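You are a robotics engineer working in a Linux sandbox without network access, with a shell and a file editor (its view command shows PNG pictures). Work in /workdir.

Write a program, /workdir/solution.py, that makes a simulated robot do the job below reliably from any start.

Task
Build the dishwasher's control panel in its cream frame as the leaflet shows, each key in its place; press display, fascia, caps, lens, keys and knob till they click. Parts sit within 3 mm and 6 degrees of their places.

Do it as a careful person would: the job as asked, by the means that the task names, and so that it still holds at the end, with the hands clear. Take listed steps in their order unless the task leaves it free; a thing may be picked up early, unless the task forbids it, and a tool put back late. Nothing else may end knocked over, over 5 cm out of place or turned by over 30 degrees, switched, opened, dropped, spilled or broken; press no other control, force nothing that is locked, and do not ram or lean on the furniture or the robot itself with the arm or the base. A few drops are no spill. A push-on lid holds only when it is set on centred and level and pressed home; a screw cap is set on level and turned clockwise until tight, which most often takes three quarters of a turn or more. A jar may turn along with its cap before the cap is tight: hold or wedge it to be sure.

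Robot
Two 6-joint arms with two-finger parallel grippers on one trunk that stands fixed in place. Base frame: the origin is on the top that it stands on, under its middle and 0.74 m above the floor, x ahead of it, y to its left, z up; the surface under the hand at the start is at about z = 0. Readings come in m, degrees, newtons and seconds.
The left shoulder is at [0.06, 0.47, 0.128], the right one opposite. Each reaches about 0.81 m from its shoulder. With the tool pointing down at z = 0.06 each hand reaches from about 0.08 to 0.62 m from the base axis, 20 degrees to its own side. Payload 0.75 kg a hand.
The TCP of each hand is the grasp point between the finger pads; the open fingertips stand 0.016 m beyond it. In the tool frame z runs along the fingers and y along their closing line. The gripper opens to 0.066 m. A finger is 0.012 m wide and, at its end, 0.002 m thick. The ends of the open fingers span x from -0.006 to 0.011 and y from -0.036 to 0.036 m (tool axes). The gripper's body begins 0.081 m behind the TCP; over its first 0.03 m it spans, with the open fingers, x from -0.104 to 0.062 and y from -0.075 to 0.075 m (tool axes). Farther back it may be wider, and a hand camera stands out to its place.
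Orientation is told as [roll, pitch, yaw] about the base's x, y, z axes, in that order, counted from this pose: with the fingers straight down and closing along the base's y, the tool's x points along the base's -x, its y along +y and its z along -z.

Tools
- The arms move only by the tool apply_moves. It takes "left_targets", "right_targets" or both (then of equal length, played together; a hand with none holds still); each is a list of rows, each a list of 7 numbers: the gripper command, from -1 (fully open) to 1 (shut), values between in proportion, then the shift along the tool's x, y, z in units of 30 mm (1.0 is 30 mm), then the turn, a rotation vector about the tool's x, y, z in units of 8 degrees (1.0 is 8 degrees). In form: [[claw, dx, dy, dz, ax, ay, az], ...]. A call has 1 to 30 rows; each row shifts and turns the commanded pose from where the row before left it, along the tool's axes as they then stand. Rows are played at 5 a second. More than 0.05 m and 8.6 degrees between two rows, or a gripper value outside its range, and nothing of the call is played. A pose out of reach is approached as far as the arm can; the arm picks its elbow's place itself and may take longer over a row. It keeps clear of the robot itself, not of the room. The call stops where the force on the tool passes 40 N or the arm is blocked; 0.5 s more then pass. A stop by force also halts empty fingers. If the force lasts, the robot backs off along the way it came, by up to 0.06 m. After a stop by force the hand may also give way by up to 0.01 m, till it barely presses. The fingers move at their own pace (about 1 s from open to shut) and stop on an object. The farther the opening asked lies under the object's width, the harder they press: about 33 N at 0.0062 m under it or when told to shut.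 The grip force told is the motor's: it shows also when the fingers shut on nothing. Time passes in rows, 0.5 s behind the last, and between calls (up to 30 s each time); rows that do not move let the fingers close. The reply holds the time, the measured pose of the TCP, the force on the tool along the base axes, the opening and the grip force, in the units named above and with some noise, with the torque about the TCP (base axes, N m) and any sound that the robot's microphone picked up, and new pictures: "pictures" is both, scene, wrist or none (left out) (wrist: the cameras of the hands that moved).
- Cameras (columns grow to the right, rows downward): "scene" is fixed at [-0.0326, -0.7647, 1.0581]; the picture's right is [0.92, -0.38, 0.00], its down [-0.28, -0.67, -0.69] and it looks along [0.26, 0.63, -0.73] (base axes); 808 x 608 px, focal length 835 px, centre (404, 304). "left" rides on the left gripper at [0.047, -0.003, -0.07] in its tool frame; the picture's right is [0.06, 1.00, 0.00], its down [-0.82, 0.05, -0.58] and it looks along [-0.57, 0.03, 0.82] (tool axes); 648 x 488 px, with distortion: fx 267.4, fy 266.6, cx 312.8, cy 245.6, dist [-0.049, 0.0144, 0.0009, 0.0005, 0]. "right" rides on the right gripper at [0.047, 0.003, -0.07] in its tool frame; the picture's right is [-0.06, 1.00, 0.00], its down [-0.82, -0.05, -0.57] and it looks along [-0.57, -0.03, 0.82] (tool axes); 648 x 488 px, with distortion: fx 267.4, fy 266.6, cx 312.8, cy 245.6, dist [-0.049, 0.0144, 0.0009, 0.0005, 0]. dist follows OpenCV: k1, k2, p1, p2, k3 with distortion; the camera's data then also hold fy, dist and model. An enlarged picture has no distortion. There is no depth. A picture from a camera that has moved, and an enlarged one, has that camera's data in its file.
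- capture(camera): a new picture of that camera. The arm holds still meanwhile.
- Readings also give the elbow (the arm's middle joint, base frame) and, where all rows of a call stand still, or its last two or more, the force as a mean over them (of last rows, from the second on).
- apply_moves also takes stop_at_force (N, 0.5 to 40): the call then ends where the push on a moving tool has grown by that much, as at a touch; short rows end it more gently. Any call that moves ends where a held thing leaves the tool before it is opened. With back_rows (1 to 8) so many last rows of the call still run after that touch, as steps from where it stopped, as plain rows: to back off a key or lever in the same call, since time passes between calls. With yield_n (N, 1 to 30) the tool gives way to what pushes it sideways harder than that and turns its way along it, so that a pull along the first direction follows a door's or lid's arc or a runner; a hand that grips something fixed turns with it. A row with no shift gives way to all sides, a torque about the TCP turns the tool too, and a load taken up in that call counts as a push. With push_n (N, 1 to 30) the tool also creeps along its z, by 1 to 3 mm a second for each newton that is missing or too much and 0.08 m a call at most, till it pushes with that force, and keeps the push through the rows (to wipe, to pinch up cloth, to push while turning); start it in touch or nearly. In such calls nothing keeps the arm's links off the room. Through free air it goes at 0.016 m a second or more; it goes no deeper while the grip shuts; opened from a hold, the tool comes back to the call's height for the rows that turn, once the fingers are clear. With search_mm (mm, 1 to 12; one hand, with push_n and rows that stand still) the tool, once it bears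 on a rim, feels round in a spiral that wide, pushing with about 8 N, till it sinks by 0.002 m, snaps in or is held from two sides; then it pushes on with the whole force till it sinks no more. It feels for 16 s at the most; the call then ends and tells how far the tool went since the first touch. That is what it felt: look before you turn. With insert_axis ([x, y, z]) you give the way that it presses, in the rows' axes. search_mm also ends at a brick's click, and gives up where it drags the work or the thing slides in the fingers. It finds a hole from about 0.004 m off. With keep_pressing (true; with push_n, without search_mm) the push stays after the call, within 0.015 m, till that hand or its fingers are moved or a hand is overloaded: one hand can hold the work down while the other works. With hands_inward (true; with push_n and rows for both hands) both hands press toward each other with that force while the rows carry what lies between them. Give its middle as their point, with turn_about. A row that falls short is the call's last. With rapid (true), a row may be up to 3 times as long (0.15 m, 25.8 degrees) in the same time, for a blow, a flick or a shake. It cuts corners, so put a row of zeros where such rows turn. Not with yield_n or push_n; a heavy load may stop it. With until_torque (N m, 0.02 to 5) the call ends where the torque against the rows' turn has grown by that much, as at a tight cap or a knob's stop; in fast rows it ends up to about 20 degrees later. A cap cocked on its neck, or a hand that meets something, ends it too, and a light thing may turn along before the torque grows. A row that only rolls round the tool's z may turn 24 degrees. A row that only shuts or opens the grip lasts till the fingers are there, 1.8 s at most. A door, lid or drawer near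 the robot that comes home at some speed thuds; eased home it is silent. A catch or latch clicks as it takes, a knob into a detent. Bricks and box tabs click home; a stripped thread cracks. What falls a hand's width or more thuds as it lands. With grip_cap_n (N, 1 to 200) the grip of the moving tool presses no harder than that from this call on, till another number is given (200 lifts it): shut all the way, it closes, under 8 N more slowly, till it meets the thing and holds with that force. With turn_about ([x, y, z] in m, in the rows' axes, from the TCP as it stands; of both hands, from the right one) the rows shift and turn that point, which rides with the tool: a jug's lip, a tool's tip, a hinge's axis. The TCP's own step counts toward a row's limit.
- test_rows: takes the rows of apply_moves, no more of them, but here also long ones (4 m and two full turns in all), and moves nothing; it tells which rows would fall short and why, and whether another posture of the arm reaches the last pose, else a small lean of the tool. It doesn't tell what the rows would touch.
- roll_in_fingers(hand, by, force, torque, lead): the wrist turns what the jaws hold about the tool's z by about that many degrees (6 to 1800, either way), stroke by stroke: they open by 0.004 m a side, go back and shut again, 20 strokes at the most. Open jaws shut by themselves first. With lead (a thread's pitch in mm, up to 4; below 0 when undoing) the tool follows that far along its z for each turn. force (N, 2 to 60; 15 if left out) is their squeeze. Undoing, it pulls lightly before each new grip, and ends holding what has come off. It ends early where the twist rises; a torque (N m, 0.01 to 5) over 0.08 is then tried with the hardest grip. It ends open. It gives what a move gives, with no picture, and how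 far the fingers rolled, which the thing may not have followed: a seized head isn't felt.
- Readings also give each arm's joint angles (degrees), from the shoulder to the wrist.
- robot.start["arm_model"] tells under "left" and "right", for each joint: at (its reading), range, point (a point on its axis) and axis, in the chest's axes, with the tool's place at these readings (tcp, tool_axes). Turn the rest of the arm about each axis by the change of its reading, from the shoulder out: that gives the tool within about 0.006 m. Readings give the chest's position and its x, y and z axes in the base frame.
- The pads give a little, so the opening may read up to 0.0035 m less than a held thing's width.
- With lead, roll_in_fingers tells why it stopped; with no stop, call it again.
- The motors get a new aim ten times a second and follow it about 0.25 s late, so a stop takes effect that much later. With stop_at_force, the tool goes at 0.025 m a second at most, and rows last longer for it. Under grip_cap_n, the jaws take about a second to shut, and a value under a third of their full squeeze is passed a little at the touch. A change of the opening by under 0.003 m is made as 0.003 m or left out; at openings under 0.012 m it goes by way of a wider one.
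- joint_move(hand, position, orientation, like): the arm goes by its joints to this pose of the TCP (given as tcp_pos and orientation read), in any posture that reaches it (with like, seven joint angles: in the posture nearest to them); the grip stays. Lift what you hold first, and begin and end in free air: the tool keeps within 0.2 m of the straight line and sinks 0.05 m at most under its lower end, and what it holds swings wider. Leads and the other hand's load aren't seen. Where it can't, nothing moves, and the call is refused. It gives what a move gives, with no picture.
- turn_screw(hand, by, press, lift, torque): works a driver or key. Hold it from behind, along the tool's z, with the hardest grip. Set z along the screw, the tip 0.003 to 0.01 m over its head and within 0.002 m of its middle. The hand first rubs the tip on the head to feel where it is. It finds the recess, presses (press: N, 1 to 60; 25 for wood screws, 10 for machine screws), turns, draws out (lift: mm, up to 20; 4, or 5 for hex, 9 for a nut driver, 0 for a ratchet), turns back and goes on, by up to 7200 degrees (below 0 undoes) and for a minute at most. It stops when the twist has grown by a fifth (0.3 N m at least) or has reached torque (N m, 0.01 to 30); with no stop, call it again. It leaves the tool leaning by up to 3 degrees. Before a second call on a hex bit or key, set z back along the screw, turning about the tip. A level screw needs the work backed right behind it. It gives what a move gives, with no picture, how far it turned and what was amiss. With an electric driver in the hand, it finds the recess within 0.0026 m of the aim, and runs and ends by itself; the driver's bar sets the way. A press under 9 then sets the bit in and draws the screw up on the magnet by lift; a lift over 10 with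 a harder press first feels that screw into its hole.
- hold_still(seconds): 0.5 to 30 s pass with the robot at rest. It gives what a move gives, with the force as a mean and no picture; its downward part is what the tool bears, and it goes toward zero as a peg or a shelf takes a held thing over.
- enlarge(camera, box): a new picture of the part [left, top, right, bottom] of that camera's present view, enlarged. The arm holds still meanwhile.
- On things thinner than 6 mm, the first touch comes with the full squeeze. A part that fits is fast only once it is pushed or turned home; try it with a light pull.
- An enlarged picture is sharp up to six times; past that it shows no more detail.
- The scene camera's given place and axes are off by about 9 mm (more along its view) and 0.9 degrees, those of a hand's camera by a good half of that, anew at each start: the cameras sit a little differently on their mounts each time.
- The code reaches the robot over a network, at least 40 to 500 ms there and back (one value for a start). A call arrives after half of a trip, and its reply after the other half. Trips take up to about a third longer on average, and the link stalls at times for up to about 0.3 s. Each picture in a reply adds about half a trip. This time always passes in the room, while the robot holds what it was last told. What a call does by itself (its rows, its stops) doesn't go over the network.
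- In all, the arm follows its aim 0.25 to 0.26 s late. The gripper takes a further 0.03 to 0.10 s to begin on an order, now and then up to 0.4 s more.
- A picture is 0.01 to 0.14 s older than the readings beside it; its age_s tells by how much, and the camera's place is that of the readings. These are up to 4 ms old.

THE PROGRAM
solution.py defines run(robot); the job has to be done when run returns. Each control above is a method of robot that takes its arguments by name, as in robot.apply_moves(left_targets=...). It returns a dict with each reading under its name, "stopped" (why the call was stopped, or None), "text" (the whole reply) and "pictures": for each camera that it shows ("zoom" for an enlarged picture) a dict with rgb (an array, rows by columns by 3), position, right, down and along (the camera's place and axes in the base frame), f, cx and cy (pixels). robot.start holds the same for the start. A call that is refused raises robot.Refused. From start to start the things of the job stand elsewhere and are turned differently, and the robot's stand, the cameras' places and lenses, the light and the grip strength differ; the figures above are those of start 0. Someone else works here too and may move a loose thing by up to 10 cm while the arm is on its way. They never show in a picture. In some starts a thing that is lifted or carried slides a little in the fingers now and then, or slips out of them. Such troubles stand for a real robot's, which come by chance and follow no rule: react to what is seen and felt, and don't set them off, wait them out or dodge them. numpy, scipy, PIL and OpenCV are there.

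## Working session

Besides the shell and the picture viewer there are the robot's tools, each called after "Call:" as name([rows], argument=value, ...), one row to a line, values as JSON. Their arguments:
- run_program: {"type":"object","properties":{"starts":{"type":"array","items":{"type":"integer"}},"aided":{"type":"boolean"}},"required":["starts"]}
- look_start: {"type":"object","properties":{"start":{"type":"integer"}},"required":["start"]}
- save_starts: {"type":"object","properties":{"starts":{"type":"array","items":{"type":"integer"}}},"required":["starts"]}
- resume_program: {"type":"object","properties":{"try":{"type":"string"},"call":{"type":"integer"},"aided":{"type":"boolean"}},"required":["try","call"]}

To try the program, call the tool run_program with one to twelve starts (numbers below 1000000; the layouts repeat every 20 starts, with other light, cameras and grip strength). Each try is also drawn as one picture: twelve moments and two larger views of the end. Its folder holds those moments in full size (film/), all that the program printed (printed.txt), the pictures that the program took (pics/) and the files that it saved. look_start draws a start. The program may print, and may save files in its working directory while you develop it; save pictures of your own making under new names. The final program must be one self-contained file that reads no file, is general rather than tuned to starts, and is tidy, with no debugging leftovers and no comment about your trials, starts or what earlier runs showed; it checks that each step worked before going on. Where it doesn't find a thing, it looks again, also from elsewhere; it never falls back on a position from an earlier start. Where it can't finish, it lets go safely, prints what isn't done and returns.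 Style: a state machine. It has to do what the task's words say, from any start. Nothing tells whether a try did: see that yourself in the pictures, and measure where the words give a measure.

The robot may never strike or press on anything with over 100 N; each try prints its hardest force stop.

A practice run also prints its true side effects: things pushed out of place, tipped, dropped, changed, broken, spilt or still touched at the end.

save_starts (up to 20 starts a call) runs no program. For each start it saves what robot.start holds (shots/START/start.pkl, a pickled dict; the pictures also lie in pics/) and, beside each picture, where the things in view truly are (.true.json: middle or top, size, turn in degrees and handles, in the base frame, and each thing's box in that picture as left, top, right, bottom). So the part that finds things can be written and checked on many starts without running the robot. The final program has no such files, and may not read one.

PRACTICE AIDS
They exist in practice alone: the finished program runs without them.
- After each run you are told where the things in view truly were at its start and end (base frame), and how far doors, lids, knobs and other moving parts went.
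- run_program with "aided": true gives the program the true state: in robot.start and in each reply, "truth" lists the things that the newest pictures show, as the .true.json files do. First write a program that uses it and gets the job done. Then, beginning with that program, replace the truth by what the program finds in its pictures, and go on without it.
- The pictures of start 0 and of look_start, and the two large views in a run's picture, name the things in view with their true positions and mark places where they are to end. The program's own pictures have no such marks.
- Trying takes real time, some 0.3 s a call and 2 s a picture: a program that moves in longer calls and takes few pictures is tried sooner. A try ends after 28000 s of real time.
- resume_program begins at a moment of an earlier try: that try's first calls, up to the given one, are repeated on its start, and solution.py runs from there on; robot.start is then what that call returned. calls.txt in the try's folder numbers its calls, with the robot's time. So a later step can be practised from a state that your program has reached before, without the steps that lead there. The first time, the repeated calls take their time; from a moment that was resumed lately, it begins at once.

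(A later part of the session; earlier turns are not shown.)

Call:
run_program(starts=[29,30,31,32,33,34,35,36,37,38,39,43], aided=true)

```text
start 29: the program ran to its end; ended at 1120 s after 637 calls; force stops 0; side effects: none; picture: runs/024_start29/film.png
truly, at the start (base frame, m): circuit board middle [0.408, 0.255, 0.05], turned -90.0 degrees; light guide middle [0.323, 0.38, 0.028], turned -90.0 degrees; dial ring middle [0.485, -0.165, 0.025], turned -90.0 degrees; display module middle [0.323, 0.27, 0.028], turned -90.0 degrees; panel fascia middle [0.408, -0.185, 0.032], turned -90.0 degrees; end cap middle [0.408, 0.43, 0.031], turned -90.0 degrees; end cap middle [0.408, -0.36, 0.031], turned -90.0 degrees; display lens middle [0.481, 0.335, 0.027], turned -90.0 degrees; power key middle [0.323, -0.32, 0.029], turned -90.0 degrees; option key middle [0.323, -0.17, 0.029], turned -90.0 degrees; option key middle [0.323, -0.27, 0.029], turned -90.0 degrees; option key middle [0.323, -0.37, 0.029], turned -90.0 degrees; start key middle [0.323, -0.22, 0.029], turned -90.0 degrees; programme knob middle [0.485, -0.255, 0.031], turned -90.0 degrees; panel frame middle [0.278, 0.035, 0.033], turned -90.0 degrees; panel kit board middle [0.363, 0.035, 0.016], turned -90.0 degrees
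truly, at the end (base frame, m): circuit board middle [0.277, 0.035, 0.05], turned -90.0 degrees; dial ring middle [0.278, -0.076, 0.057], turned -78.0 degrees; panel fascia middle [0.278, 0.035, 0.049], turned -90.0 degrees; end cap middle [0.278, 0.185, 0.046], turned -90.0 degrees; end cap middle [0.278, -0.115, 0.046], turned -90.0 degrees; display lens middle [0.28, 0.017, 0.052], turned -90.0 degrees; power key middle [0.268, 0.154, 0.054], turned -90.0 degrees; option key middle [0.269, 0.123, 0.054], turned -90.0 degrees; option key middle [0.269, 0.097, 0.054], turned -91.0 degrees; option key middle [0.269, 0.071, 0.054], turned -90.0 degrees; start key middle [0.269, -0.035, 0.054], turned -90.0 degrees; programme knob middle [0.278, -0.075, 0.07], turned -83.0 degrees
light guide: it may have slid in the fingers
display: the part is not where it was seen
fascia: it may have slid in the fingers
fascia: it may have slid in the fingers
knob: it may have slid in the fingers
knob: it may have slid in the fingers
The panel is built.

start 30: the program ran to its end; ended at 968 s after 549 calls; force stops 0; side effects: none; picture: runs/024_start30/film.png
truly, at the start (base frame, m): circuit board middle [0.408, 0.205, 0.05], turned -90.0 degrees; light guide middle [0.323, 0.33, 0.028], turned -90.0 degrees; dial ring middle [0.485, -0.215, 0.025], turned -90.0 degrees; display module middle [0.323, 0.22, 0.028], turned -90.0 degrees; panel fascia middle [0.408, -0.235, 0.032], turned -90.0 degrees; end cap middle [0.408, 0.38, 0.031], turned -90.0 degrees; end cap middle [0.408, -0.41, 0.031], turned -90.0 degrees; display lens middle [0.481, 0.285, 0.027], turned -90.0 degrees; power key middle [0.323, -0.37, 0.029], turned -90.0 degrees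; option key middle [0.323, -0.22, 0.029], turned -90.0 degrees; option key middle [0.323, -0.32, 0.029], turned -90.0 degrees; option key middle [0.323, -0.42, 0.029], turned -90.0 degrees; start key middle [0.323, -0.27, 0.029], turned -90.0 degrees; programme knob middle [0.485, -0.305, 0.031], turned -90.0 degrees; panel frame middle [0.278, -0.015, 0.033], turned -90.0 degrees; panel kit board middle [0.363, -0.015, 0.016], turned -90.0 degrees
truly, at the end (base frame, m): circuit board middle [0.277, -0.016, 0.05], turned -90.0 degrees; dial ring middle [0.277, -0.126, 0.057], turned -89.0 degrees; panel fascia middle [0.277, -0.015, 0.049], turned -90.0 degrees; end cap middle [0.277, 0.135, 0.046], turned -90.0 degrees; end cap middle [0.277, -0.166, 0.046], turned -90.0 degrees; display lens middle [0.279, -0.033, 0.052], turned -90.0 degrees; power key middle [0.268, 0.104, 0.054], turned -89.0 degrees; option key middle [0.268, 0.073, 0.054], turned -90.0 degrees; option key middle [0.268, 0.047, 0.054], turned -91.0 degrees; option key middle [0.268, 0.021, 0.054], turned -90.0 degrees; start key middle [0.268, -0.085, 0.054], turned -90.0 degrees; programme knob middle [0.277, -0.126, 0.07], turned -91.0 degrees
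The panel is built.

start 31: the program ran to its end; ended at 908 s after 580 calls; force stops 0; side effects: none; picture: runs/024_start31/film.png
truly, at the start (base frame, m): circuit board middle [0.408, 0.205, 0.05], turned -90.0 degrees; light guide middle [0.323, 0.33, 0.028], turned -90.0 degrees; dial ring middle [0.485, -0.215, 0.025], turned -90.0 degrees; display module middle [0.323, 0.22, 0.028], turned -90.0 degrees; panel fascia middle [0.408, -0.235, 0.032], turned -90.0 degrees; end cap middle [0.408, 0.38, 0.031], turned -90.0 degrees; end cap middle [0.408, -0.41, 0.031], turned -90.0 degrees; display lens middle [0.481, 0.285, 0.027], turned -90.0 degrees; power key middle [0.323, -0.37, 0.029], turned -90.0 degrees; option key middle [0.323, -0.22, 0.029], turned -90.0 degrees; option key middle [0.323, -0.32, 0.029], turned -90.0 degrees; option key middle [0.323, -0.42, 0.029], turned -90.0 degrees; start key middle [0.323, -0.27, 0.029], turned -90.0 degrees; programme knob middle [0.485, -0.305, 0.031], turned -90.0 degrees; panel frame middle [0.278, -0.015, 0.033], turned -90.0 degrees; panel kit board middle [0.363, -0.015, 0.016], turned -90.0 degrees
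truly, at the end (base frame, m): circuit board middle [0.278, -0.016, 0.05], turned -90.0 degrees; dial ring middle [0.278, -0.126, 0.057], turned -82.0 degrees; panel fascia middle [0.278, -0.015, 0.049], turned -90.0 degrees; end cap middle [0.278, 0.135, 0.046], turned -90.0 degrees; end cap middle [0.278, -0.165, 0.046], turned -91.0 degrees; display lens middle [0.28, -0.033, 0.052], turned -90.0 degrees; power key middle [0.269, 0.104, 0.054], turned -90.0 degrees; option key middle [0.269, 0.073, 0.054], turned -90.0 degrees; option key middle [0.269, 0.047, 0.054], turned -90.0 degrees; option key middle [0.269, 0.021, 0.054], turned -90.0 degrees; start key middle [0.269, -0.085, 0.054], turned -90.0 degrees; programme knob middle [0.277, -0.126, 0.07], turned -90.0 degrees
dial ring: it may have slid in the fingers
dial ring: it may have slid in the fingers
dial ring: it may have slid in the fingers
The panel is built.

start 32: the program ran to its end; ended at 942 s after 618 calls; force stops 0; side effects: none; picture: runs/024_start32/film.png
truly, at the start (base frame, m): circuit board middle [0.408, 0.255, 0.05], turned -90.0 degrees; light guide middle [0.323, 0.38, 0.028], turned -90.0 degrees; dial ring middle [0.485, -0.165, 0.025], turned -90.0 degrees; display module middle [0.323, 0.27, 0.028], turned -90.0 degrees; panel fascia middle [0.408, -0.185, 0.032], turned -90.0 degrees; end cap middle [0.408, 0.43, 0.031], turned -90.0 degrees; end cap middle [0.408, -0.36, 0.031], turned -90.0 degrees; power key middle [0.323, -0.32, 0.029], turned -90.0 degrees; option key middle [0.323, -0.17, 0.029], turned -90.0 degrees; option key middle [0.323, -0.27, 0.029], turned -90.0 degrees; option key middle [0.323, -0.37, 0.029], turned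 -90.0 degrees; start key middle [0.323, -0.22, 0.029], turned -90.0 degrees; programme knob middle [0.485, -0.255, 0.031], turned -90.0 degrees; panel frame middle [0.278, 0.035, 0.033], turned -90.0 degrees; panel kit board middle [0.363, 0.035, 0.016], turned -90.0 degrees; panel leaflet middle [0.641, 0.018, 0.133], turned -89.0 degrees
truly, at the end (base frame, m): circuit board middle [0.278, 0.034, 0.05], turned -90.0 degrees; dial ring middle [0.278, -0.076, 0.057], turned -90.0 degrees; panel fascia middle [0.278, 0.035, 0.049], turned -90.0 degrees; end cap middle [0.278, 0.185, 0.046], turned -90.0 degrees; end cap middle [0.278, -0.116, 0.046], turned -90.0 degrees; display lens middle [0.28, 0.017, 0.052], turned -90.0 degrees; power key middle [0.269, 0.154, 0.054], turned -90.0 degrees; option key middle [0.269, 0.123, 0.054], turned -90.0 degrees; option key middle [0.269, 0.097, 0.054], turned -90.0 degrees; option key middle [0.269, 0.071, 0.054], turned -90.0 degrees; start key middle [0.269, -0.035, 0.054], turned -90.0 degrees; programme knob middle [0.278, -0.076, 0.07], turned -90.0 degrees; panel frame middle [0.278, 0.035, 0.033], turned -90.0 degrees
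right end cap: it did not go in
right end cap: it may have slid in the fingers
The panel is built.

start 33: the program ran to its end; ended at 1124 s after 683 calls; force stops 0; side effects: none; picture: runs/024_start33/film.png
truly, at the start (base frame, m): circuit board middle [0.408, 0.255, 0.05], turned -90.0 degrees; light guide middle [0.323, 0.38, 0.028], turned -90.0 degrees; dial ring middle [0.485, -0.165, 0.025], turned -90.0 degrees; display module middle [0.323, 0.27, 0.028], turned -90.0 degrees; panel fascia middle [0.408, -0.185, 0.032], turned -90.0 degrees; end cap middle [0.408, 0.43, 0.031], turned -90.0 degrees; end cap middle [0.408, -0.36, 0.031], turned -90.0 degrees; power key middle [0.323, -0.32, 0.029], turned -90.0 degrees; option key middle [0.323, -0.17, 0.029], turned -90.0 degrees; option key middle [0.323, -0.27, 0.029], turned -90.0 degrees; option key middle [0.323, -0.37, 0.029], turned -90.0 degrees; start key middle [0.323, -0.22, 0.029], turned -90.0 degrees; programme knob middle [0.485, -0.255, 0.031], turned -90.0 degrees; panel frame middle [0.278, 0.035, 0.033], turned -90.0 degrees; panel kit board middle [0.363, 0.035, 0.016], turned -90.0 degrees; panel leaflet middle [0.643, 0.057, 0.133], turned -88.0 degrees
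truly, at the end (base frame, m): circuit board middle [0.278, 0.034, 0.05], turned -90.0 degrees; dial ring middle [0.277, -0.076, 0.057], turned -90.0 degrees; panel fascia middle [0.277, 0.034, 0.049], turned -90.0 degrees; end cap middle [0.277, 0.184, 0.046], turned -90.0 degrees; end cap middle [0.277, -0.116, 0.046], turned -90.0 degrees; display lens middle [0.279, 0.016, 0.052], turned -90.0 degrees; power key middle [0.268, 0.153, 0.054], turned -90.0 degrees; option key middle [0.268, 0.122, 0.054], turned -90.0 degrees; option key middle [0.268, 0.096, 0.054], turned -89.0 degrees; option key middle [0.268, 0.07, 0.054], turned -90.0 degrees; start key middle [0.269, -0.036, 0.054], turned -90.0 degrees; programme knob middle [0.278, -0.076, 0.07], turned -91.0 degrees
light guide: it may have slid in the fingers
light guide: it may have slid in the fingers
left end cap: the part is not where it was seen
right end cap: the part is not where it was seen
Half key: the fingers did not get hold of it
Delay key: it may have slid in the fingers
Start key: it did not go in
Start key: it did not go in
The panel is built.

start 34: the program ran to its end; ended at 1032 s after 603 calls; force stops 0; side effects: none; picture: runs/024_start34/film.png
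truly, at the start (base frame, m): circuit board middle [0.408, 0.255, 0.05], turned -90.0 degrees; light guide middle [0.323, 0.38, 0.028], turned -90.0 degrees; dial ring middle [0.485, -0.165, 0.025], turned -90.0 degrees; display module middle [0.323, 0.27, 0.028], turned -90.0 degrees; panel fascia middle [0.408, -0.185, 0.032], turned -90.0 degrees; end cap middle [0.408, 0.43, 0.031], turned -90.0 degrees; end cap middle [0.408, -0.36, 0.031], turned -90.0 degrees; display lens middle [0.481, 0.335, 0.027], turned -90.0 degrees; power key middle [0.323, -0.32, 0.029], turned -90.0 degrees; option key middle [0.323, -0.17, 0.029], turned -90.0 degrees; option key middle [0.323, -0.27, 0.029], turned -90.0 degrees; option key middle [0.323, -0.37, 0.029], turned -90.0 degrees; start key middle [0.323, -0.22, 0.029], turned -90.0 degrees; programme knob middle [0.485, -0.255, 0.031], turned -90.0 degrees; panel frame middle [0.278, 0.035, 0.033], turned -90.0 degrees; panel kit board middle [0.363, 0.035, 0.016], turned -90.0 degrees
truly, at the end (base frame, m): circuit board middle [0.278, 0.035, 0.05], turned -90.0 degrees; dial ring middle [0.278, -0.076, 0.057], turned -90.0 degrees; panel fascia middle [0.278, 0.035, 0.049], turned -90.0 degrees; end cap middle [0.279, 0.185, 0.046], turned -90.0 degrees; end cap middle [0.278, -0.116, 0.046], turned -90.0 degrees; display lens middle [0.28, 0.017, 0.052], turned -90.0 degrees; power key middle [0.27, 0.154, 0.054], turned -91.0 degrees; option key middle [0.27, 0.123, 0.054], turned -90.0 degrees; option key middle [0.27, 0.097, 0.054], turned -90.0 degrees; option key middle [0.269, 0.071, 0.054], turned -90.0 degrees; start key middle [0.269, -0.035, 0.054], turned -90.0 degrees; programme knob middle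 [0.278, -0.075, 0.07], turned -90.0 degrees
right end cap: the part is not where it was seen
The panel is built.

start 35: the program ran to its end; ended at 955 s after 559 calls; force stops 0; side effects: none; picture: runs/024_start35/film.png
truly, at the start (base frame, m): circuit board middle [0.408, 0.205, 0.05], turned -90.0 degrees; light guide middle [0.323, 0.33, 0.028], turned -90.0 degrees; dial ring middle [0.485, -0.215, 0.025], turned -90.0 degrees; display module middle [0.323, 0.22, 0.028], turned -90.0 degrees; panel fascia middle [0.408, -0.235, 0.032], turned -90.0 degrees; end cap middle [0.408, 0.38, 0.031], turned -90.0 degrees; end cap middle [0.408, -0.41, 0.031], turned -90.0 degrees; display lens middle [0.481, 0.285, 0.027], turned -90.0 degrees; power key middle [0.323, -0.37, 0.029], turned -90.0 degrees; option key middle [0.323, -0.22, 0.029], turned -90.0 degrees; option key middle [0.323, -0.32, 0.029], turned -90.0 degrees; option key middle [0.323, -0.42, 0.029], turned -90.0 degrees; start key middle [0.323, -0.27, 0.029], turned -90.0 degrees; programme knob middle [0.485, -0.305, 0.031], turned -90.0 degrees; panel frame middle [0.278, -0.015, 0.033], turned -90.0 degrees; panel kit board middle [0.363, -0.015, 0.016], turned -90.0 degrees
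truly, at the end (base frame, m): circuit board middle [0.278, -0.016, 0.05], turned -90.0 degrees; dial ring middle [0.278, -0.126, 0.057], turned -90.0 degrees; panel fascia middle [0.278, -0.015, 0.049], turned -90.0 degrees; end cap middle [0.278, 0.135, 0.046], turned -90.0 degrees; end cap middle [0.278, -0.165, 0.046], turned -90.0 degrees; display lens middle [0.28, -0.033, 0.052], turned -90.0 degrees; power key middle [0.269, 0.104, 0.054], turned -90.0 degrees; option key middle [0.269, 0.073, 0.054], turned -90.0 degrees; option key middle [0.269, 0.047, 0.054], turned -90.0 degrees; option key middle [0.269, 0.021, 0.054], turned -90.0 degrees; start key middle [0.269, -0.085, 0.054], turned -90.0 degrees; programme knob middle [0.277, -0.126, 0.07], turned -90.0 degrees
The panel is built.

start 36: the program ran to its end; ended at 1118 s after 577 calls; force stops 0; side effects: none; picture: runs/024_start36/film.png
truly, at the start (base frame, m): circuit board middle [0.408, 0.255, 0.05], turned -90.0 degrees; light guide middle [0.323, 0.38, 0.028], turned -90.0 degrees; dial ring middle [0.485, -0.165, 0.025], turned -90.0 degrees; display module middle [0.323, 0.27, 0.028], turned -90.0 degrees; panel fascia middle [0.408, -0.185, 0.032], turned -90.0 degrees; end cap middle [0.408, 0.43, 0.031], turned -90.0 degrees; end cap middle [0.408, -0.36, 0.031], turned -90.0 degrees; display lens middle [0.481, 0.335, 0.027], turned -90.0 degrees; power key middle [0.323, -0.32, 0.029], turned -90.0 degrees; option key middle [0.323, -0.17, 0.029], turned -90.0 degrees; option key middle [0.323, -0.27, 0.029], turned -90.0 degrees; option key middle [0.323, -0.37, 0.029], turned -90.0 degrees; start key middle [0.323, -0.22, 0.029], turned -90.0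 degrees; programme knob middle [0.485, -0.255, 0.031], turned -90.0 degrees; panel frame middle [0.278, 0.035, 0.033], turned -90.0 degrees; panel kit board middle [0.363, 0.035, 0.016], turned -90.0 degrees
truly, at the end (base frame, m): circuit board middle [0.278, 0.034, 0.05], turned -90.0 degrees; dial ring middle [0.278, -0.076, 0.057], turned -90.0 degrees; panel fascia middle [0.278, 0.034, 0.049], turned -90.0 degrees; end cap middle [0.278, 0.185, 0.046], turned -90.0 degrees; end cap middle [0.278, -0.116, 0.046], turned -90.0 degrees; display lens middle [0.28, 0.016, 0.052], turned -90.0 degrees; power key middle [0.268, 0.153, 0.054], turned -90.0 degrees; option key middle [0.269, 0.122, 0.054], turned -90.0 degrees; option key middle [0.269, 0.096, 0.054], turned -90.0 degrees; option key middle [0.269, 0.07, 0.054], turned -90.0 degrees; start key middle [0.269, -0.036, 0.054], turned -90.0 degrees; programme knob middle [0.278, -0.076, 0.07], turned -90.0 degrees
The panel is built.

start 37: the program ran to its end; ended at 889 s after 581 calls; force stops 0; side effects: none; picture: runs/024_start37/film.png
truly, at the start (base frame, m): circuit board middle [0.408, 0.255, 0.05], turned -90.0 degrees; light guide middle [0.323, 0.38, 0.028], turned -90.0 degrees; dial ring middle [0.485, -0.165, 0.025], turned -90.0 degrees; display module middle [0.323, 0.27, 0.028], turned -90.0 degrees; panel fascia middle [0.408, -0.185, 0.032], turned -90.0 degrees; end cap middle [0.408, 0.43, 0.031], turned -90.0 degrees; end cap middle [0.408, -0.36, 0.031], turned -90.0 degrees; display lens middle [0.481, 0.335, 0.027], turned -90.0 degrees; power key middle [0.323, -0.32, 0.029], turned -90.0 degrees; option key middle [0.323, -0.17,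 0.029], turned -90.0 degrees; option key middle [0.323, -0.27, 0.029], turned -90.0 degrees; option key middle [0.323, -0.37, 0.029], turned -90.0 degrees; start key middle [0.323, -0.22, 0.029], turned -90.0 degrees; programme knob middle [0.485, -0.255, 0.031], turned -90.0 degrees; panel frame middle [0.278, 0.035, 0.033], turned -90.0 degrees; panel kit board middle [0.363, 0.035, 0.016], turned -90.0 degrees
truly, at the end (base frame, m): circuit board middle [0.277, 0.034, 0.05], turned -90.0 degrees; dial ring middle [0.277, -0.076, 0.057], turned -90.0 degrees; panel fascia middle [0.277, 0.035, 0.049], turned -90.0 degrees; end cap middle [0.277, 0.185, 0.046], turned -90.0 degrees; end cap middle [0.277, -0.115, 0.046], turned -90.0 degrees; display lens middle [0.279, 0.017, 0.052], turned -90.0 degrees; power key middle [0.269, 0.154, 0.054], turned -90.0 degrees; option key middle [0.269, 0.123, 0.054], turned -89.0 degrees; option key middle [0.269, 0.097, 0.054], turned -90.0 degrees; option key middle [0.269, 0.071, 0.054], turned -90.0 degrees; start key middle [0.268, -0.035, 0.054], turned -90.0 degrees; programme knob middle [0.278, -0.076, 0.07], turned -89.0 degrees
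The panel is built.

start 38: the program ran to its end; ended at 913 s after 594 calls; force stops 0; side effects: none; picture: runs/024_start38/film.png
truly, at the start (base frame, m): circuit board middle [0.408, 0.255, 0.05], turned -90.0 degrees; light guide middle [0.323, 0.38, 0.028], turned -90.0 degrees; dial ring middle [0.485, -0.165, 0.025], turned -90.0 degrees; display module middle [0.323, 0.27, 0.028], turned -90.0 degrees; panel fascia middle [0.408, -0.185, 0.032], turned -90.0 degrees; end cap middle [0.408, 0.43, 0.031], turned -90.0 degrees; end cap middle [0.408, -0.36, 0.031], turned -90.0 degrees; display lens middle [0.481, 0.335, 0.027], turned -90.0 degrees; power key middle [0.323, -0.32, 0.029], turned -90.0 degrees; option key middle [0.323, -0.17, 0.029], turned -90.0 degrees; option key middle [0.323, -0.27, 0.029], turned -90.0 degrees; option key middle [0.323, -0.37, 0.029], turned -90.0 degrees; start key middle [0.323, -0.22, 0.029], turned -90.0 degrees; programme knob middle [0.485, -0.255, 0.031], turned -90.0 degrees; panel frame middle [0.278, 0.035, 0.033], turned -90.0 degrees; panel kit board middle [0.363, 0.035, 0.016], turned -90.0 degrees
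truly, at the end (base frame, m): circuit board middle [0.278, 0.034, 0.05], turned -90.0 degrees; dial ring middle [0.278, -0.076, 0.057], turned -90.0 degrees; panel fascia middle [0.278, 0.035, 0.049], turned -90.0 degrees; end cap middle [0.278, 0.185, 0.046], turned -90.0 degrees; end cap middle [0.278, -0.116, 0.046], turned -90.0 degrees; display lens middle [0.28, 0.017, 0.052], turned -90.0 degrees; power key middle [0.269, 0.153, 0.054], turned -90.0 degrees; option key middle [0.269, 0.122, 0.054], turned -90.0 degrees; option key middle [0.269, 0.096, 0.054], turned -90.0 degrees; option key middle [0.269, 0.07, 0.054], turned -90.0 degrees; start key middle [0.269, -0.036, 0.054], turned -89.0 degrees; programme knob middle [0.279, -0.076, 0.07], turned -90.0 degrees
The panel is built.

start 39: the program ran to its end; ended at 1031 s after 593 calls; force stops 0; side effects: none; picture: runs/024_start39/film.png
truly, at the start (base frame, m): circuit board middle [0.408, 0.255, 0.05], turned -90.0 degrees; light guide middle [0.323, 0.38, 0.028], turned -90.0 degrees; dial ring middle [0.485, -0.165, 0.025], turned -90.0 degrees; display module middle [0.323, 0.27, 0.028], turned -90.0 degrees; panel fascia middle [0.408, -0.185, 0.032], turned -90.0 degrees; end cap middle [0.408, 0.43, 0.031], turned -90.0 degrees; end cap middle [0.408, -0.36, 0.031], turned -90.0 degrees; display lens middle [0.481, 0.335, 0.027], turned -90.0 degrees; power key middle [0.323, -0.32, 0.029], turned -90.0 degrees; option key middle [0.323, -0.17, 0.029], turned -90.0 degrees; option key middle [0.323, -0.27, 0.029], turned -90.0 degrees; option key middle [0.323, -0.37, 0.029], turned -90.0 degrees; start key middle [0.323, -0.22, 0.029], turned -90.0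 degrees; programme knob middle [0.485, -0.255, 0.031], turned -90.0 degrees; panel frame middle [0.278, 0.035, 0.033], turned -90.0 degrees; panel kit board middle [0.363, 0.035, 0.016], turned -90.0 degrees
truly, at the end (base frame, m): circuit board middle [0.278, 0.035, 0.05], turned -90.0 degrees; dial ring middle [0.277, -0.075, 0.057], turned -90.0 degrees; panel fascia middle [0.278, 0.035, 0.049], turned -90.0 degrees; end cap middle [0.278, 0.185, 0.046], turned -90.0 degrees; end cap middle [0.278, -0.115, 0.046], turned -90.0 degrees; display lens middle [0.28, 0.017, 0.052], turned -90.0 degrees; power key middle [0.269, 0.154, 0.054], turned -90.0 degrees; option key middle [0.269, 0.123, 0.054], turned -90.0 degrees; option key middle [0.269, 0.097, 0.054], turned -90.0 degrees; option key middle [0.269, 0.071, 0.054], turned -90.0 degrees; start key middle [0.269, -0.035, 0.054], turned -90.0 degrees; programme knob middle [0.277, -0.075, 0.07], turned -90.0 degrees
The panel is built.

start 43: the program ran to its end; ended at 957 s after 610 calls; force stops 0; side effects: none; picture: runs/024_start43/film.png
truly, at the start (base frame, m): circuit board middle [0.408, 0.255, 0.05], turned -90.0 degrees; light guide middle [0.323, 0.38, 0.028], turned -90.0 degrees; dial ring middle [0.485, -0.165, 0.025], turned -90.0 degrees; display module middle [0.323, 0.27, 0.028], turned -90.0 degrees; panel fascia middle [0.408, -0.185, 0.032], turned -90.0 degrees; end cap middle [0.408, 0.43, 0.031], turned -90.0 degrees; end cap middle [0.408, -0.36, 0.031], turned -90.0 degrees; display lens middle [0.481, 0.335, 0.027], turned -90.0 degrees; power key middle [0.323, -0.32, 0.029], turned -90.0 degrees; option key middle [0.323, -0.17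, 0.029], turned -90.0 degrees; option key middle [0.323, -0.27, 0.029], turned -90.0 degrees; option key middle [0.323, -0.37, 0.029], turned -90.0 degrees; start key middle [0.323, -0.22, 0.029], turned -90.0 degrees; programme knob middle [0.485, -0.255, 0.031], turned -90.0 degrees; panel frame middle [0.278, 0.035, 0.033], turned -90.0 degrees; panel kit board middle [0.363, 0.035, 0.016], turned -90.0 degrees
truly, at the end (base frame, m): circuit board middle [0.277, 0.035, 0.05], turned -90.0 degrees; dial ring middle [0.277, -0.076, 0.057], turned -89.0 degrees; panel fascia middle [0.278, 0.035, 0.049], turned -90.0 degrees; end cap middle [0.278, 0.185, 0.046], turned -90.0 degrees; end cap middle [0.278, -0.116, 0.046], turned -91.0 degrees; display lens middle [0.279, 0.017, 0.052], turned -90.0 degrees; power key middle [0.269, 0.154, 0.054], turned -91.0 degrees; option key middle [0.269, 0.123, 0.054], turned -90.0 degrees; option key middle [0.269, 0.097, 0.054], turned -90.0 degrees; option key middle [0.269, 0.071, 0.054], turned -90.0 degrees; start key middle [0.268, -0.035, 0.054], turned -90.0 degrees; programme knob middle [0.277, -0.075, 0.07], turned -90.0 degrees
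right end cap: the part is not where it was seen
dial ring: it may have slid in the fingers
The panel is built.
```

```bash
cd /workdir && cat lg.sh; for s in 29 31; do echo == $s; awk '/FIND dial ring/{p=1} p' runs/024_start$s/log.txt | grep -v -e play -e 'fit built' -e colour | cut -c1-170 | head -90; done
```

```text
#!/bin/bash
# lg.sh RUN_startS from to : compact log between call numbers
awk -v a=${2:-0} -v b=${3:-9999} '{n=substr($1,2)+0} n>=a&&n<=b' runs/$1/log.txt | grep -v " play " | awk '{k=$3" "$4" "$5} !($3=="fit"&&k==p){print} {p=k}' | cut -c1-${W:-150}
== 29
[544 977s] FIND dial ring right
[544 977s] APPROACH dial ring right
[547 983s]    LOST [201. 207.   3.] yaw 0 tilt 0
[547 983s]    fit part p547 n=244 share=0.79 moved [-0.83 -0.38 -1.61  0.16  0.05  0.01] strain 1.2
[547 983s] GRASP dial ring right
[549 986s]    MAT seen -1.6 felt -0.3 [3.8 3.5 6.6]
[553 993s] BRING dial ring right
[555 996s]    TRUE 0.0 64.0 foot 17.8 top 23.8 yaw 12.0 tilt 0
[556 996s]    TRUE 0.0 64.0 foot 17.8 top 23.8 yaw 12.0 tilt 0
[556 996s]    fit part p556 n=212 share=0.72 moved [ 0.08  0.02 -0.9  -0.02 -0.55 -0.  ] strain 1.9
[556 996s]    fit part p556 n=214 share=0.87 moved [-0.39  0.   -0.76 -0.01  0.15 -0.  ] strain 0.3
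[556 996s]    fit part p556 n=214 share=0.88 moved [ 0.2   0.    0.44 -0.01 -2.78  0.  ] strain 0.9
[556 996s]    fit part p556 n=213 share=0.75 moved [-1.84  0.02 -2.26 -0.03  2.27  0.  ] strain 1.3
[556 996s]    fit part p556 n=214 share=0.88 moved [ 0.8   0.   -0.18 -0.01  0.16 -0.  ] strain 0.2
[556 996s]    EST [ 1.54 64.33 18.28  0.48  0.09  0.02] held [-0.01  0.   -0.13  0.01  0.34 -0.  ]
[557 1000s] ALIGN dial ring right
[558 1000s]    TRUE -2.0 0.0 foot 30.8 top 36.8 yaw 13.0 tilt 0
[559 1000s]    TRUE -2.0 0.0 foot 30.8 top 36.8 yaw 13.0 tilt 0
[559 1000s]    fit part p559 n=214 share=0.99 moved [-0.05  0.    0.03 -0.07  0.07  0.  ] strain 0.3
[559 1000s]    EST [-2.1   0.55 30.87  0.21  0.08  0.26] held [-0.06  0.   -0.1  -0.06  0.4   0.  ]
[561 1003s]    TRUE 1.0 0.0 foot 10.8 top 16.8 yaw 12.0 tilt 0
[562 1003s]    TRUE 1.0 0.0 foot 10.8 top 16.8 yaw 12.0 tilt 0
[562 1003s]    fit part p562 n=214 share=1.00 moved [ 0.06  0.    0.05 -0.   -0.16  0.  ] strain 0.5
[562 1003s]    EST [ 1.38  0.1  11.15  0.15 -0.16 -0.1 ] held [-0.01  0.   -0.05 -0.07  0.24  0.  ]
[565 1009s] INSERT dial ring right
[571 1022s] CHECK dial ring right
[573 1024s]    TRUE 1.0 0.0 foot -0.2 top 5.8 yaw 12.0 tilt 0
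[574 1024s]    TRUE 1.0 0.0 foot -0.2 top 5.8 yaw 12.0 tilt 0
[574 1024s]    fit part p574 n=244 share=0.98 moved [ 1.12  0.66  0.33  0.04 -0.18 -0.  ] strain 1.6
[574 1024s] FEEL dial ring right
[578 1032s]    FELT -0.5
[584 1041s]    FELT -0.4
[589 1049s]    FELT -0.5
[590 1051s] ADVANCE dial ring right
[590 1051s] FIND knob right
[590 1051s] APPROACH knob right
[593 1056s]    LOST [290. 207.   9.] yaw 0 tilt 0
[593 1056s]    fit part p593 n=175 share=0.79 moved [ 0.    0.16  1.35  0.06  0.   -0.  ] strain 0.9
[593 1056s] GRASP knob right
[596 1062s]    MAT seen 1.3 felt 0.1 [1.9 1.1 2.2]
[599 1067s] BRING knob right
[601 1072s]    TRUE 2.0 66.0 foot 18.0 top 36.0 yaw -0.0 tilt 1
[602 1072s]    TRUE 2.0 66.0 foot 18.0 top 36.0 yaw -0.0 tilt 1
[602 1072s]    fit part p602 n=156 share=0.93 moved [-0.11  0.16 -0.01  0.06  0.01 -0.  ] strain 0.6
[602 1072s]    fit part p602 n=156 share=0.94 moved [-0.11  0.17 -0.03  0.08  0.02 -0.  ] strain 0.3
[602 1072s]    fit part p602 n=142 share=0.71 moved [ 2.57  0.17  2.09  0.39 -8.82 -0.  ] strain 3.2
[602 1072s]    fit part p602 n=144 share=0.71 moved [-0.24  0.17 -0.8   0.38  0.04 -0.  ] strain 0.5
[602 1072s]    fit part p602 n=156 share=0.94 moved [-0.11  0.17 -0.03  0.09  0.02  0.  ] strain 0.3
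[602 1072s]    EST [ 1.45 66.34 18.66  0.84 -0.28  0.09] held [-1.02  0.16 -0.54  0.32  0.19 -0.  ]
[603 1075s] ALIGN knob right
[604 1075s]    TRUE 1.0 1.0 foot 22.0 top 41.0 yaw -0.0 tilt 0
[605 1075s]    TRUE 1.0 1.0 foot 22.0 top 41.0 yaw -0.0 tilt 0
[605 1075s]    fit part p605 n=156 share=0.77 moved [ 0.01 -0.01  0.29 -0.01  0.03 -0.  ] strain 0.9
[605 1075s]    fit part p605 n=155 share=0.87 moved [ 0.26 -0.08  0.73 -0.17 -0.23 -0.  ] strain 0.4
[605 1075s]    fit part p605 n=144 share=0.67 moved [ 2.72 -0.08  2.28  0.66 -9.07  0.01] strain 3.4
[605 1075s]    fit part p605 n=155 share=0.86 moved [-0.89 -0.09  0.11 -0.18  2.72 -0.  ] strain 1.0
[605 1075s]    fit part p605 n=155 share=0.87 moved [ 0.26 -0.08  0.73 -0.17 -0.23 -0.  ] strain 0.3
[605 1075s] PRINT knob: it may have slid in the fingers
[605 1075s] BRING knob right
[607 1078s]    TRUE 1.0 64.0 foot 23.0 top 42.0 yaw 6.0 tilt 1
[608 1078s]    TRUE 1.0 64.0 foot 23.0 top 42.0 yaw 6.0 tilt 1
[608 1078s]    fit part p608 n=155 share=0.84 moved [ 0.04 -0.09 -0.5  -0.2   0.04  0.  ] strain 0.4
[608 1078s]    fit part p608 n=156 share=0.98 moved [-0.04 -0.08 -0.19 -0.18  0.06  0.  ] strain 0.2
[608 1078s]    fit part p608 n=141 share=0.73 moved [ 2.84 -0.09  2.59  0.05 -8.86  0.  ] strain 3.3
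[608 1078s]    fit part p608 n=142 share=0.74 moved [-0.09 -0.09 -0.38  0.05 -0.02  0.  ] strain 0.2
[608 1078s]    fit part p608 n=156 share=0.98 moved [-0.04 -0.08 -0.79 -0.19  0.05  0.  ] strain 0.4
[608 1078s]    EST [-0.2  64.46 24.23 -0.55  0.1  -0.25] held [-1.06  0.08 -1.34  0.13  0.25  0.  ]
[609 1082s] ALIGN knob right
[610 1082s]    TRUE -2.0 1.0 foot 23.0 top 41.0 yaw 7.0 tilt 0
[611 1082s]    TRUE -2.0 1.0 foot 23.0 top 41.0 yaw 7.0 tilt 0
[611 1082s]    fit part p611 n=155 share=0.79 moved [ 0.05 -0.03  0.35 -0.06 -0.01  0.  ] strain 1.1
[611 1082s]    fit part p611 n=153 share=0.86 moved [ 0.32 -0.1   0.8  -0.22 -0.33 -0.  ] strain 0.4
[611 1082s]    fit part p611 n=141 share=0.59 moved [ 2.76 -0.06  2.44  0.35 -9.18  0.01] strain 3.4
[611 1082s]    fit part p611 n=153 share=0.86 moved [ 1.47 -0.09  1.42 -0.19 -3.29 -0.  ] strain 1.4
[611 1082s]    fit part p611 n=153 share=0.86 moved [ 0.32 -0.1   0.8  -0.22 -0.33 -0.  ] strain 0.4
[611 1082s] PRINT knob: it may have slid in the fingers
[611 1082s] BRING knob right
[613 1085s]    TRUE 5.0 62.0 foot 25.0 top 44.0 yaw 6.0 tilt 1
[614 1085s]    TRUE 5.0 62.0 foot 25.0 top 44.0 yaw 6.0 tilt 1
[614 1085s]    fit part p614 n=155 share=0.84 moved [ 0.09 -0.02  0.35 -0.05 -0.    0.  ] strain 0.2
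[614 1085s]    fit part p614 n=155 share=0.83 moved [ 0.06 -0.01  0.19 -0.04 -0.01  0.  ] strain 0.1
[614 1085s]    fit part p614 n=141 share=0.74 moved [ 2.7   0.    2.1   0.32 -8.94 -0.  ] strain 3.3
[614 1085s]    fit part p614 n=142 share=0.74 moved [-0.12  0.   -0.3   0.32 -0.14 -0.  ] strain 0.3
[614 1085s]    fit part p614 n=155 share=0.83 moved [ 0.05 -0.02  0.13 -0.05 -0.02  0.  ] strain 0.1
[614 1085s]    EST [ 3.44 61.99 27.17 -0.34 -0.12 -0.31] held [-0.97  0.06 -0.99  0.08  0.24  0.  ]
[615 1088s] ALIGN knob right
[616 1088s]    TRUE -2.0 -1.0 foot 23.0 top 42.0 yaw 7.0 tilt 0
[617 1088s]    TRUE -2.0 -1.0 foot 23.0 top 42.0 yaw 7.0 tilt 0
[617 1088s]    fit part p617 n=154 share=0.87 moved [ 0.09 -0.    0.2   0.02 -0.12  0.  ] strain 0.7
[617 1088s]    fit part p617 n=153 share=0.87 moved [ 0.25 -0.05  0.44 -0.08 -0.36  0.  ] strain 0.2
== 31
[471 762s] FIND dial ring right
[471 762s] APPROACH dial ring right
[474 767s]    LOST [200. 207.   3.] yaw 0 tilt 0
[474 767s]    fit part p474 n=244 share=0.84 moved [-0.76  0.16 -2.07  0.05 -0.29  0.02] strain 1.6
[474 767s] GRASP dial ring right
[477 772s]    MAT seen -2.1 felt -1.0 [-0.7 -0.9  4.2]
[480 776s] BRING dial ring right
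[482 780s]    TRUE 0.0 63.0 foot 17.8 top 23.8 yaw 8.0 tilt 0
[483 780s]    TRUE 0.0 63.0 foot 17.8 top 23.8 yaw 8.0 tilt 0
[483 780s]    fit part p483 n=214 share=0.78 moved [-0.64  0.   -0.73 -0.05 -0.39 -0.  ] strain 1.6
[483 780s]    fit part p483 n=214 share=0.75 moved [-0.08  0.02  0.25 -0.07 -3.41  0.  ] strain 1.1
[483 780s]    fit part p483 n=214 share=0.75 moved [-0.72  0.01 -0.89 -0.06 -0.47  0.  ] strain 0.4
[483 780s]    fit part p483 n=214 share=0.76 moved [-1.94  0.01 -2.02 -0.06  2.49  0.  ] strain 1.3
[483 780s]    fit part p483 n=214 share=0.75 moved [-0.72  0.01 -0.89 -0.06 -0.46  0.  ] strain 0.3
[483 780s]    EST [-0.88 62.91 17.51  0.35 -0.45 -0.13] held [ 0.02  0.   -0.43 -0.09 -0.33  0.  ]
[484 783s] ALIGN dial ring right
[485 783s]    TRUE 1.0 2.0 foot 31.8 top 38.8 yaw 8.0 tilt 0
[486 783s]    TRUE 1.0 2.0 foot 31.8 top 38.8 yaw 8.0 tilt 0
[486 783s]    fit part p486 n=214 share=0.78 moved [-0.04 -0.02 -0.06 -0.04 -0.11  0.  ] strain 0.5
[486 783s]    fit part p486 n=213 share=0.97 moved [ 0.75 -0.1   1.34  0.01 -2.65  0.  ] strain 1.0
[486 783s]    fit part p486 n=213 share=0.97 moved [ 0.2  -0.1   0.11  0.01  0.33 -0.  ] strain 0.2
[486 783s]    fit part p486 n=214 share=0.97 moved [ 1.3  -0.1   2.56  0.01 -5.62  0.  ] strain 2.1
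[486 783s]    fit part p486 n=213 share=0.97 moved [ 0.8  -0.1   0.71  0.01  0.33 -0.  ] strain 0.3
[486 783s] PRINT dial ring: it may have slid in the fingers
[486 783s] BRING dial ring right
[488 786s]    TRUE 2.0 63.0 foot 33.8 top 39.8 yaw 7.0 tilt 0
[489 786s]    TRUE 2.0 63.0 foot 33.8 top 39.8 yaw 7.0 tilt 0
[489 786s]    fit part p489 n=214 share=0.77 moved [-0.04 -0.03 -0.08 -0.17 -0.24  0.  ] strain 0.2
[489 786s]    fit part p489 n=214 share=0.78 moved [-1.23 -0.03 -1.25 -0.16 -0.28  0.  ] strain 0.7
[489 786s]    fit part p489 n=214 share=0.76 moved [-0.05 -0.03  0.5  -0.17 -3.21  0.  ] strain 1.1
[489 786s]    fit part p489 n=214 share=0.78 moved [-1.21 -0.03 -1.83 -0.16  2.67 -0.  ] strain 1.2
[489 786s]    fit part p489 n=214 share=0.77 moved [-0.04 -0.03 -0.08 -0.16 -0.26  0.  ] strain 0.2
[489 786s]    EST [ 1.26 62.09 33.45 -0.4  -0.31 -0.28] held [-0.02 -0.03 -0.51 -0.26 -0.57  0.  ]
[490 789s] ALIGN dial ring right
[491 789s]    TRUE 2.0 2.0 foot 32.8 top 38.8 yaw 8.0 tilt 0
[492 789s]    TRUE 2.0 2.0 foot 32.8 top 38.8 yaw 8.0 tilt 0
[492 789s]    fit part p492 n=214 share=0.80 moved [-0.    0.01  0.01  0.04 -0.02  0.  ] strain 0.2
[492 789s]    fit part p492 n=213 share=0.96 moved [-0.36 -0.07 -0.41  0.18  0.55 -0.  ] strain 0.3
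[492 789s]    fit part p492 n=214 share=0.96 moved [ 0.79 -0.07  1.41  0.17 -2.42  0.  ] strain 1.0
[492 789s]    fit part p492 n=214 share=0.97 moved [ 1.34 -0.07  2.04  0.17 -5.39  0.  ] strain 2.0
[492 789s]    fit part p492 n=213 share=0.96 moved [ 0.84 -0.07  0.78  0.18  0.56 -0.  ] strain 0.4
[492 789s] PRINT dial ring: it may have slid in the fingers
[492 789s] BRING dial ring right
[494 792s]    TRUE 0.0 62.0 foot 32.8 top 39.8 yaw 8.0 tilt 1
[495 792s]    TRUE 0.0 62.0 foot 32.8 top 39.8 yaw 8.0 tilt 1
[495 792s]    fit part p495 n=214 share=0.76 moved [-0.01  0.   -0.01  0.01  0.02  0.  ] strain 0.0
[495 792s]    fit part p495 n=214 share=0.76 moved [-1.19 -0.   -1.18  0.01 -0.    0.  ] strain 0.6
[495 792s]    fit part p495 n=214 share=0.76 moved [-0.02  0.    0.57  0.   -2.93  0.  ] strain 1.0
[495 792s]    fit part p495 n=214 share=0.76 moved [-1.18 -0.   -1.76  0.01  2.95 -0.  ] strain 1.2
[495 792s]    fit part p495 n=214 share=0.76 moved [-0.01  0.   -0.01  0.01  0.02  0.  ] strain 0.0
[495 792s]    EST [-0.89 61.56 32.8  -0.25  0.2  -0.11] held [-0.03 -0.02 -0.52 -0.26 -0.55  0.  ]
[496 795s] ALIGN dial ring right
[497 795s]    TRUE 1.0 2.0 foot 31.8 top 38.8 yaw 8.0 tilt 1
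[498 795s]    TRUE 1.0 2.0 foot 31.8 top 38.8 yaw 8.0 tilt 1
[498 795s]    fit part p498 n=214 share=0.79 moved [-0.01  0.   -0.    0.05 -0.01  0.  ] strain 0.2
[498 795s]    fit part p498 n=213 share=0.96 moved [-0.34 -0.08 -0.38  0.14  0.53 -0.  ] strain 0.3
[498 795s]    fit part p498 n=213 share=0.97 moved [ 0.8  -0.08  1.43  0.16 -2.44  0.  ] strain 1.0
[498 795s]    fit part p498 n=213 share=0.97 moved [ 1.35 -0.08  2.66  0.16 -5.41  0.  ] strain 2.1
[498 795s]    fit part p498 n=213 share=0.96 moved [ 0.85 -0.08  0.8   0.16  0.54 -0.  ] strain 0.4
[498 795s] PRINT dial ring: it may have slid in the fingers
[498 795s] BRING dial ring right
[500 797s]    TRUE 1.0 62.0 foot 31.8 top 38.8 yaw 7.0 tilt 0
[501 797s]    TRUE 1.0 62.0 foot 31.8 top 38.8 yaw 7.0 tilt 0
[501 797s]    fit part p501 n=214 share=0.76 moved [-0.    0.   -0.01  0.01  0.01  0.  ] strain 0.0
[501 797s]    fit part p501 n=214 share=0.77 moved [-1.19  0.   -1.18  0.01 -0.01  0.  ] strain 0.6
[501 797s]    fit part p501 n=214 share=0.76 moved [-0.01  0.    0.57  0.01 -2.94  0.  ] strain 1.0
[501 797s]    fit part p501 n=214 share=0.77 moved [-1.17 -0.   -1.76  0.02  2.93 -0.  ] strain 1.2
[501 797s]    fit part p501 n=214 share=0.76 moved [-0.    0.   -0.    0.01  0.01  0.  ] strain 0.0
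[501 797s]    EST [-0.22 61.9  31.84 -0.18 -0.15 -0.33] held [-0.03 -0.02 -0.53 -0.24 -0.54  0.  ]
[502 800s] ALIGN dial ring right
[503 800s]    TRUE 3.0 0.0 foot 30.8 top 37.8 yaw 8.0 tilt 0
[504 800s]    TRUE 3.0 0.0 foot 30.8 top 37.8 yaw 8.0 tilt 0
[504 800s]    fit part p504 n=214 share=0.78 moved [-0.01  0.01  0.    0.02 -0.01  0.  ] strain 0.1
[504 800s]    fit part p504 n=213 share=0.96 moved [-0.35 -0.08 -0.39  0.15  0.51  0.  ] strain 0.3
[504 800s]    fit part p504 n=214 share=0.96 moved [ 0.8  -0.08  1.43  0.15 -2.47  0.  ] strain 1.0
[504 800s]    fit part p504 n=214 share=0.79 moved [-1.17  0.   -1.74  0.04  2.88 -0.  ] strain 1.2
[504 800s]    fit part p504 n=213 share=0.95 moved [ 0.85 -0.08  0.8   0.15  0.51  0.  ] strain 0.4
[504 800s]    EST [ 1.71  0.17 30.17  0.09  0.11  0.11] held [-0.04 -0.01 -0.52 -0.22 -0.55  0.  ]
[506 803s]    TRUE 2.0 1.0 foot 11.8 top 17.8 yaw 8.0 tilt 0
[507 803s]    TRUE 2.0 1.0 foot 11.8 top 17.8 yaw 8.0 tilt 0
[507 803s]    fit part p507 n=214 share=0.78 moved [ 0.    0.01  0.    0.08 -0.03  0.  ] strain 0.3
[507 803s]    fit part p507 n=214 share=1.00 moved [-0.34 -0.07 -0.4   0.2   0.55  0.  ] strain 0.4
[507 803s]    fit part p507 n=214 share=1.00 moved [ 0.8  -0.07  1.42  0.2  -2.42 -0.  ] strain 1.0
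[507 803s]    fit part p507 n=214 share=1.00 moved [-0.3  -0.07 -1.04  0.21  3.53  0.  ] strain 1.3
[507 803s]    fit part p507 n=214 share=1.00 moved [ 0.85 -0.07  0.79  0.2   0.55  0.  ] strain 0.4
[507 803s]    EST [ 1.32  0.67 10.83  0.18 -0.02  0.06] held [-0.04 -0.   -0.52 -0.14 -0.58  0.  ]
[513 812s] INSERT dial ring right
[517 818s] CHECK dial ring right
[519 820s]    TRUE 0.0 0.0 foot -0.2 top 5.8 yaw 9.0 tilt 0
[520 820s]    TRUE 0.0 0.0 foot -0.2 top 5.8 yaw 9.0 tilt 0
```

```bash
cd /workdir && for s in 29 32 33 43; do grep -n PRINT runs/024_start$s/log.txt | sed "s/^/$s /" | cut -c1-110; done; python3 st.py 024; python3 st3.py 024 | tail -30
```

```text
29 84:[96 192s] PRINT light guide: it may have slid in the fingers
29 142:[125 239s] PRINT display: the part is not where it was seen
29 258:[177 348s] PRINT fascia: it may have slid in the fingers
29 275:[181 356s] PRINT fascia: it may have slid in the fingers
29 904:[605 1075s] PRINT knob: it may have slid in the fingers
29 923:[611 1082s] PRINT knob: it may have slid in the fingers
29 978:[637 1120s] PRINT The panel is built.
32 317:[246 406s] PRINT right end cap: it did not go in
32 343:[255 413s] PRINT right end cap: it may have slid in the fingers
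32 881:[618 942s] PRINT The panel is built.
33 84:[98 184s] PRINT light guide: it may have slid in the fingers
33 101:[102 189s] PRINT light guide: it may have slid in the fingers
33 267:[195 341s] PRINT left end cap: the part is not where it was seen
33 340:[237 408s] PRINT right end cap: the part is not where it was seen
33 548:[393 667s] PRINT Half key: the fingers did not get hold of it
33 700:[487 821s] PRINT Delay key: it may have slid in the fingers
33 795:[540 907s] PRINT Start key: it did not go in
33 831:[556 936s] PRINT Start key: it did not go in
33 1014:[683 1123s] PRINT The panel is built.
43 292:[235 390s] PRINT right end cap: the part is not where it was seen
43 743:[537 856s] PRINT dial ring: it may have slid in the fingers
43 865:[610 957s] PRINT The panel is built.
kind: est-true uvz, held xyz pitch, share | sd | final true uvz yaw | sd | mat seen felt
circuit 12 [-0.1  0.0  0.2  0.1 -0.0  0.2 -0.1  1.0] [0.4 0.2 0.2] | [ 0.3 -0.1  0.0  0.0] [0.5 0.6 0.0 0.0] 
light g 12 [-0.1  0.2  0.7 -0.4  0.0 -0.3  0.1  1.0] [0.5 0.4 0.4] | [ 0.1 -0.7  0.0  0.0] [0.8 0.6 0.0 0.0] [0.9 1.0]
display 12 [ 0.2  0.4  0.1  0.2  0.0 -0.7 -0.3  1.0] [0.6 0.4 0.3] | [0.2 0.0 1.4 0.0] [0.6 0.4 0.0 0.0] [0.3 0.9]
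fascia  12 [-0.5  0.2 -0.7  0.2  0.0 -0.5 -0.4  0.9] [0.5 0.5 0.5] | [ 0.1 -0.2  1.4  0.0] [0.5 0.6 0.0 0.0] 
cap     25 [-0.1 -0.0  0.7  0.0 -0.0 -0.0  0.1  1.0] [0.8 0.6 0.3] | [0.2 0.1 1.0 0.0] [0.6 0.5 0.0 0.5] [-0.3  0.7]
lens    12 [-0.0  0.1  0.1  0.3  0.0 -0.7 -0.1  1.0] [0.6 0.5 0.3] | [ 0.0 -0.1  1.0  0.2] [0.4 0.3 0.0 0.4] [0.8 1.5]
key     62 [-0.2 -0.1  0.4 -0.1  0.0 -0.1  0.3  1.0] [0.9 0.5 0.5] | [0.1 0.2 1.0 0.1] [0.5 0.5 0.0 0.4] [0.3 0.8]
dial ri 12 [ 0.3 -0.1  0.2  0.3  0.0  0.1  0.1  1.0] [0.5 0.5 0.4] | [ 0.0  0.0 -0.4  1.8] [0.6 0.4 0.0 4.0] [-0.7  0.4]
knob    12 [-1.0  0.1 -0.3 -0.1  0.0 -0.2 -0.1  0.9] [0.5 0.5 0.6] | [9.0 9.0 9.0 9.0] [0.0 0.0 0.0 0.0] [0.4 0.4]
024_start33  543 BRING key     dh [-0.0  0.3  0.3] err [-4.1 -0.1  2.9] [0.74, 0.7, 0.74, 0.71, 0.74]
024_start33  546 ALIGN key     dh [0.3 0.8 0.2] err [-3.2 -0.3  2.7] [0.77, 0.95, 0.79, 0.8, 0.49]
024_start33  549 ALIGN key     dh [-0.1 -0.2  0.0] err [-4.2 -0.4  2.8] [0.94]
024_start34  425 BRING key     dh [ 0.2 -0.1 -0.2] err [46.1 70.5 20.2] [1.0, 1.0, 1.0, 1.0, 1.0]
024_start34  462 BRING key     dh [ 0.8 -0.5 -0.2] err [55.6 73.2 16.4] [1.0, 1.0, 1.0, 1.0, 1.0]
024_start34  465 ALIGN key     dh [ 0.0 -0.0 -0.1] err [26.2 -0.4 23.1] [1.0]
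024_start35  378 BRING key     dh [-0.3 -0.9  0.0] err [27.7 75.6 18.1] [1.0, 1.0, 1.0, 1.0, 1.0]
024_start35  381 ALIGN key     dh [-0.0 -0.1 -0.1] err [25.2 -1.6 22.9] [0.95]
024_start35  416 BRING key     dh [0.5 0.4 0.1] err [37.8 73.6 20.6] [1.0, 0.95, 1.0, 1.0, 1.0]
024_start36  409 BRING key     dh [ 0.7 -0.4 -0.2] err [37.6 72.6 20.9] [0.95, 0.95, 0.95, 0.97, 0.95]
024_start36  446 BRING key     dh [0.1 0.1 0.1] err [46.3 72.8 19.0] [1.0, 0.95, 0.97, 1.0, 1.0]
024_start36  449 ALIGN key     dh [ 0.0 -0.1 -0.0] err [28.0  0.2 21.2] [1.0]
024_start37  406 BRING key     dh [-1.3 -0.7 -0.1] err [35.6 75.6 18.0] [0.97, 0.97, 0.97, 0.97, 0.97]
024_start37  409 ALIGN key     dh [ 0.1  0.1 -0.0] err [25.4 -1.5 20.1] [0.97]
024_start37  442 BRING key     dh [-0.7  0.7  0.1] err [45.7 74.7 15.0] [1.0, 1.0, 1.0, 1.0, 1.0]
024_start37  445 ALIGN key     dh [ 0.0 -0.1 -0.0] err [26.9 -2.3 23.5] [1.0]
024_start38  418 BRING key     dh [-0.5 -0.7 -0.3] err [37.0 72.4 17.9] [0.97, 0.97, 0.97, 1.0, 0.97]
024_start38  421 ALIGN key     dh [ 0.0  0.0 -0.1] err [26.2 -2.9 21.1] [0.95]
024_start38  453 BRING key     dh [-1.0 -0.6  0.0] err [45.1 75.6 16.4] [1.0, 1.0, 1.0, 1.0, 1.0]
024_start38  456 ALIGN key     dh [ 0.0 -0.1 -0.0] err [25.8 -2.1 22.8] [1.0]
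024_start38  574 ALIGN knob    dh [ 0.1  0.2 -0.1] err [-2.3 -0.2 -0.2] [0.9]
024_start39  205 BRING cap     dh [0.5 0.2 0.2] err [ 2.3 -0.8 -0.3] [0.98, 0.99, 0.94, 0.99, 0.99]
024_start39  335 ALIGN key     dh [ 0.0 -0.1 -0.0] err [ 2.3  0.1 -0.2] [1.0]
024_start39  414 BRING key     dh [ 0.1 -0.4  0.0] err [35.4 71.0 15.6] [0.97, 0.97, 1.0, 0.97, 0.97]
024_start39  417 ALIGN key     dh [ 0.0  0.0 -0.1] err [25.9 -2.0 21.6] [1.0]
024_start39  451 BRING key     dh [-0.7 -0.2  0.0] err [48.0 74.6 18.8] [1.0, 1.0, 1.0, 1.0, 1.0]
024_start43  422 BRING key     dh [0.4 0.2 0.0] err [36.0 76.6 23.4] [0.97, 0.97, 1.0, 0.97, 0.97]
024_start43  425 ALIGN key     dh [-0.0 -0.1 -0.1] err [24.9 -1.4 20.1] [1.0]
024_start43  458 BRING key     dh [-0.4 -0.4  0.0] err [47.8 74.4 18.3] [1.0, 1.0, 1.0, 1.0, 1.0]
Counter({'ALIGN': 345, 'BRING': 184, 'BRING search': 184, 'ALIGN search': 27})
```

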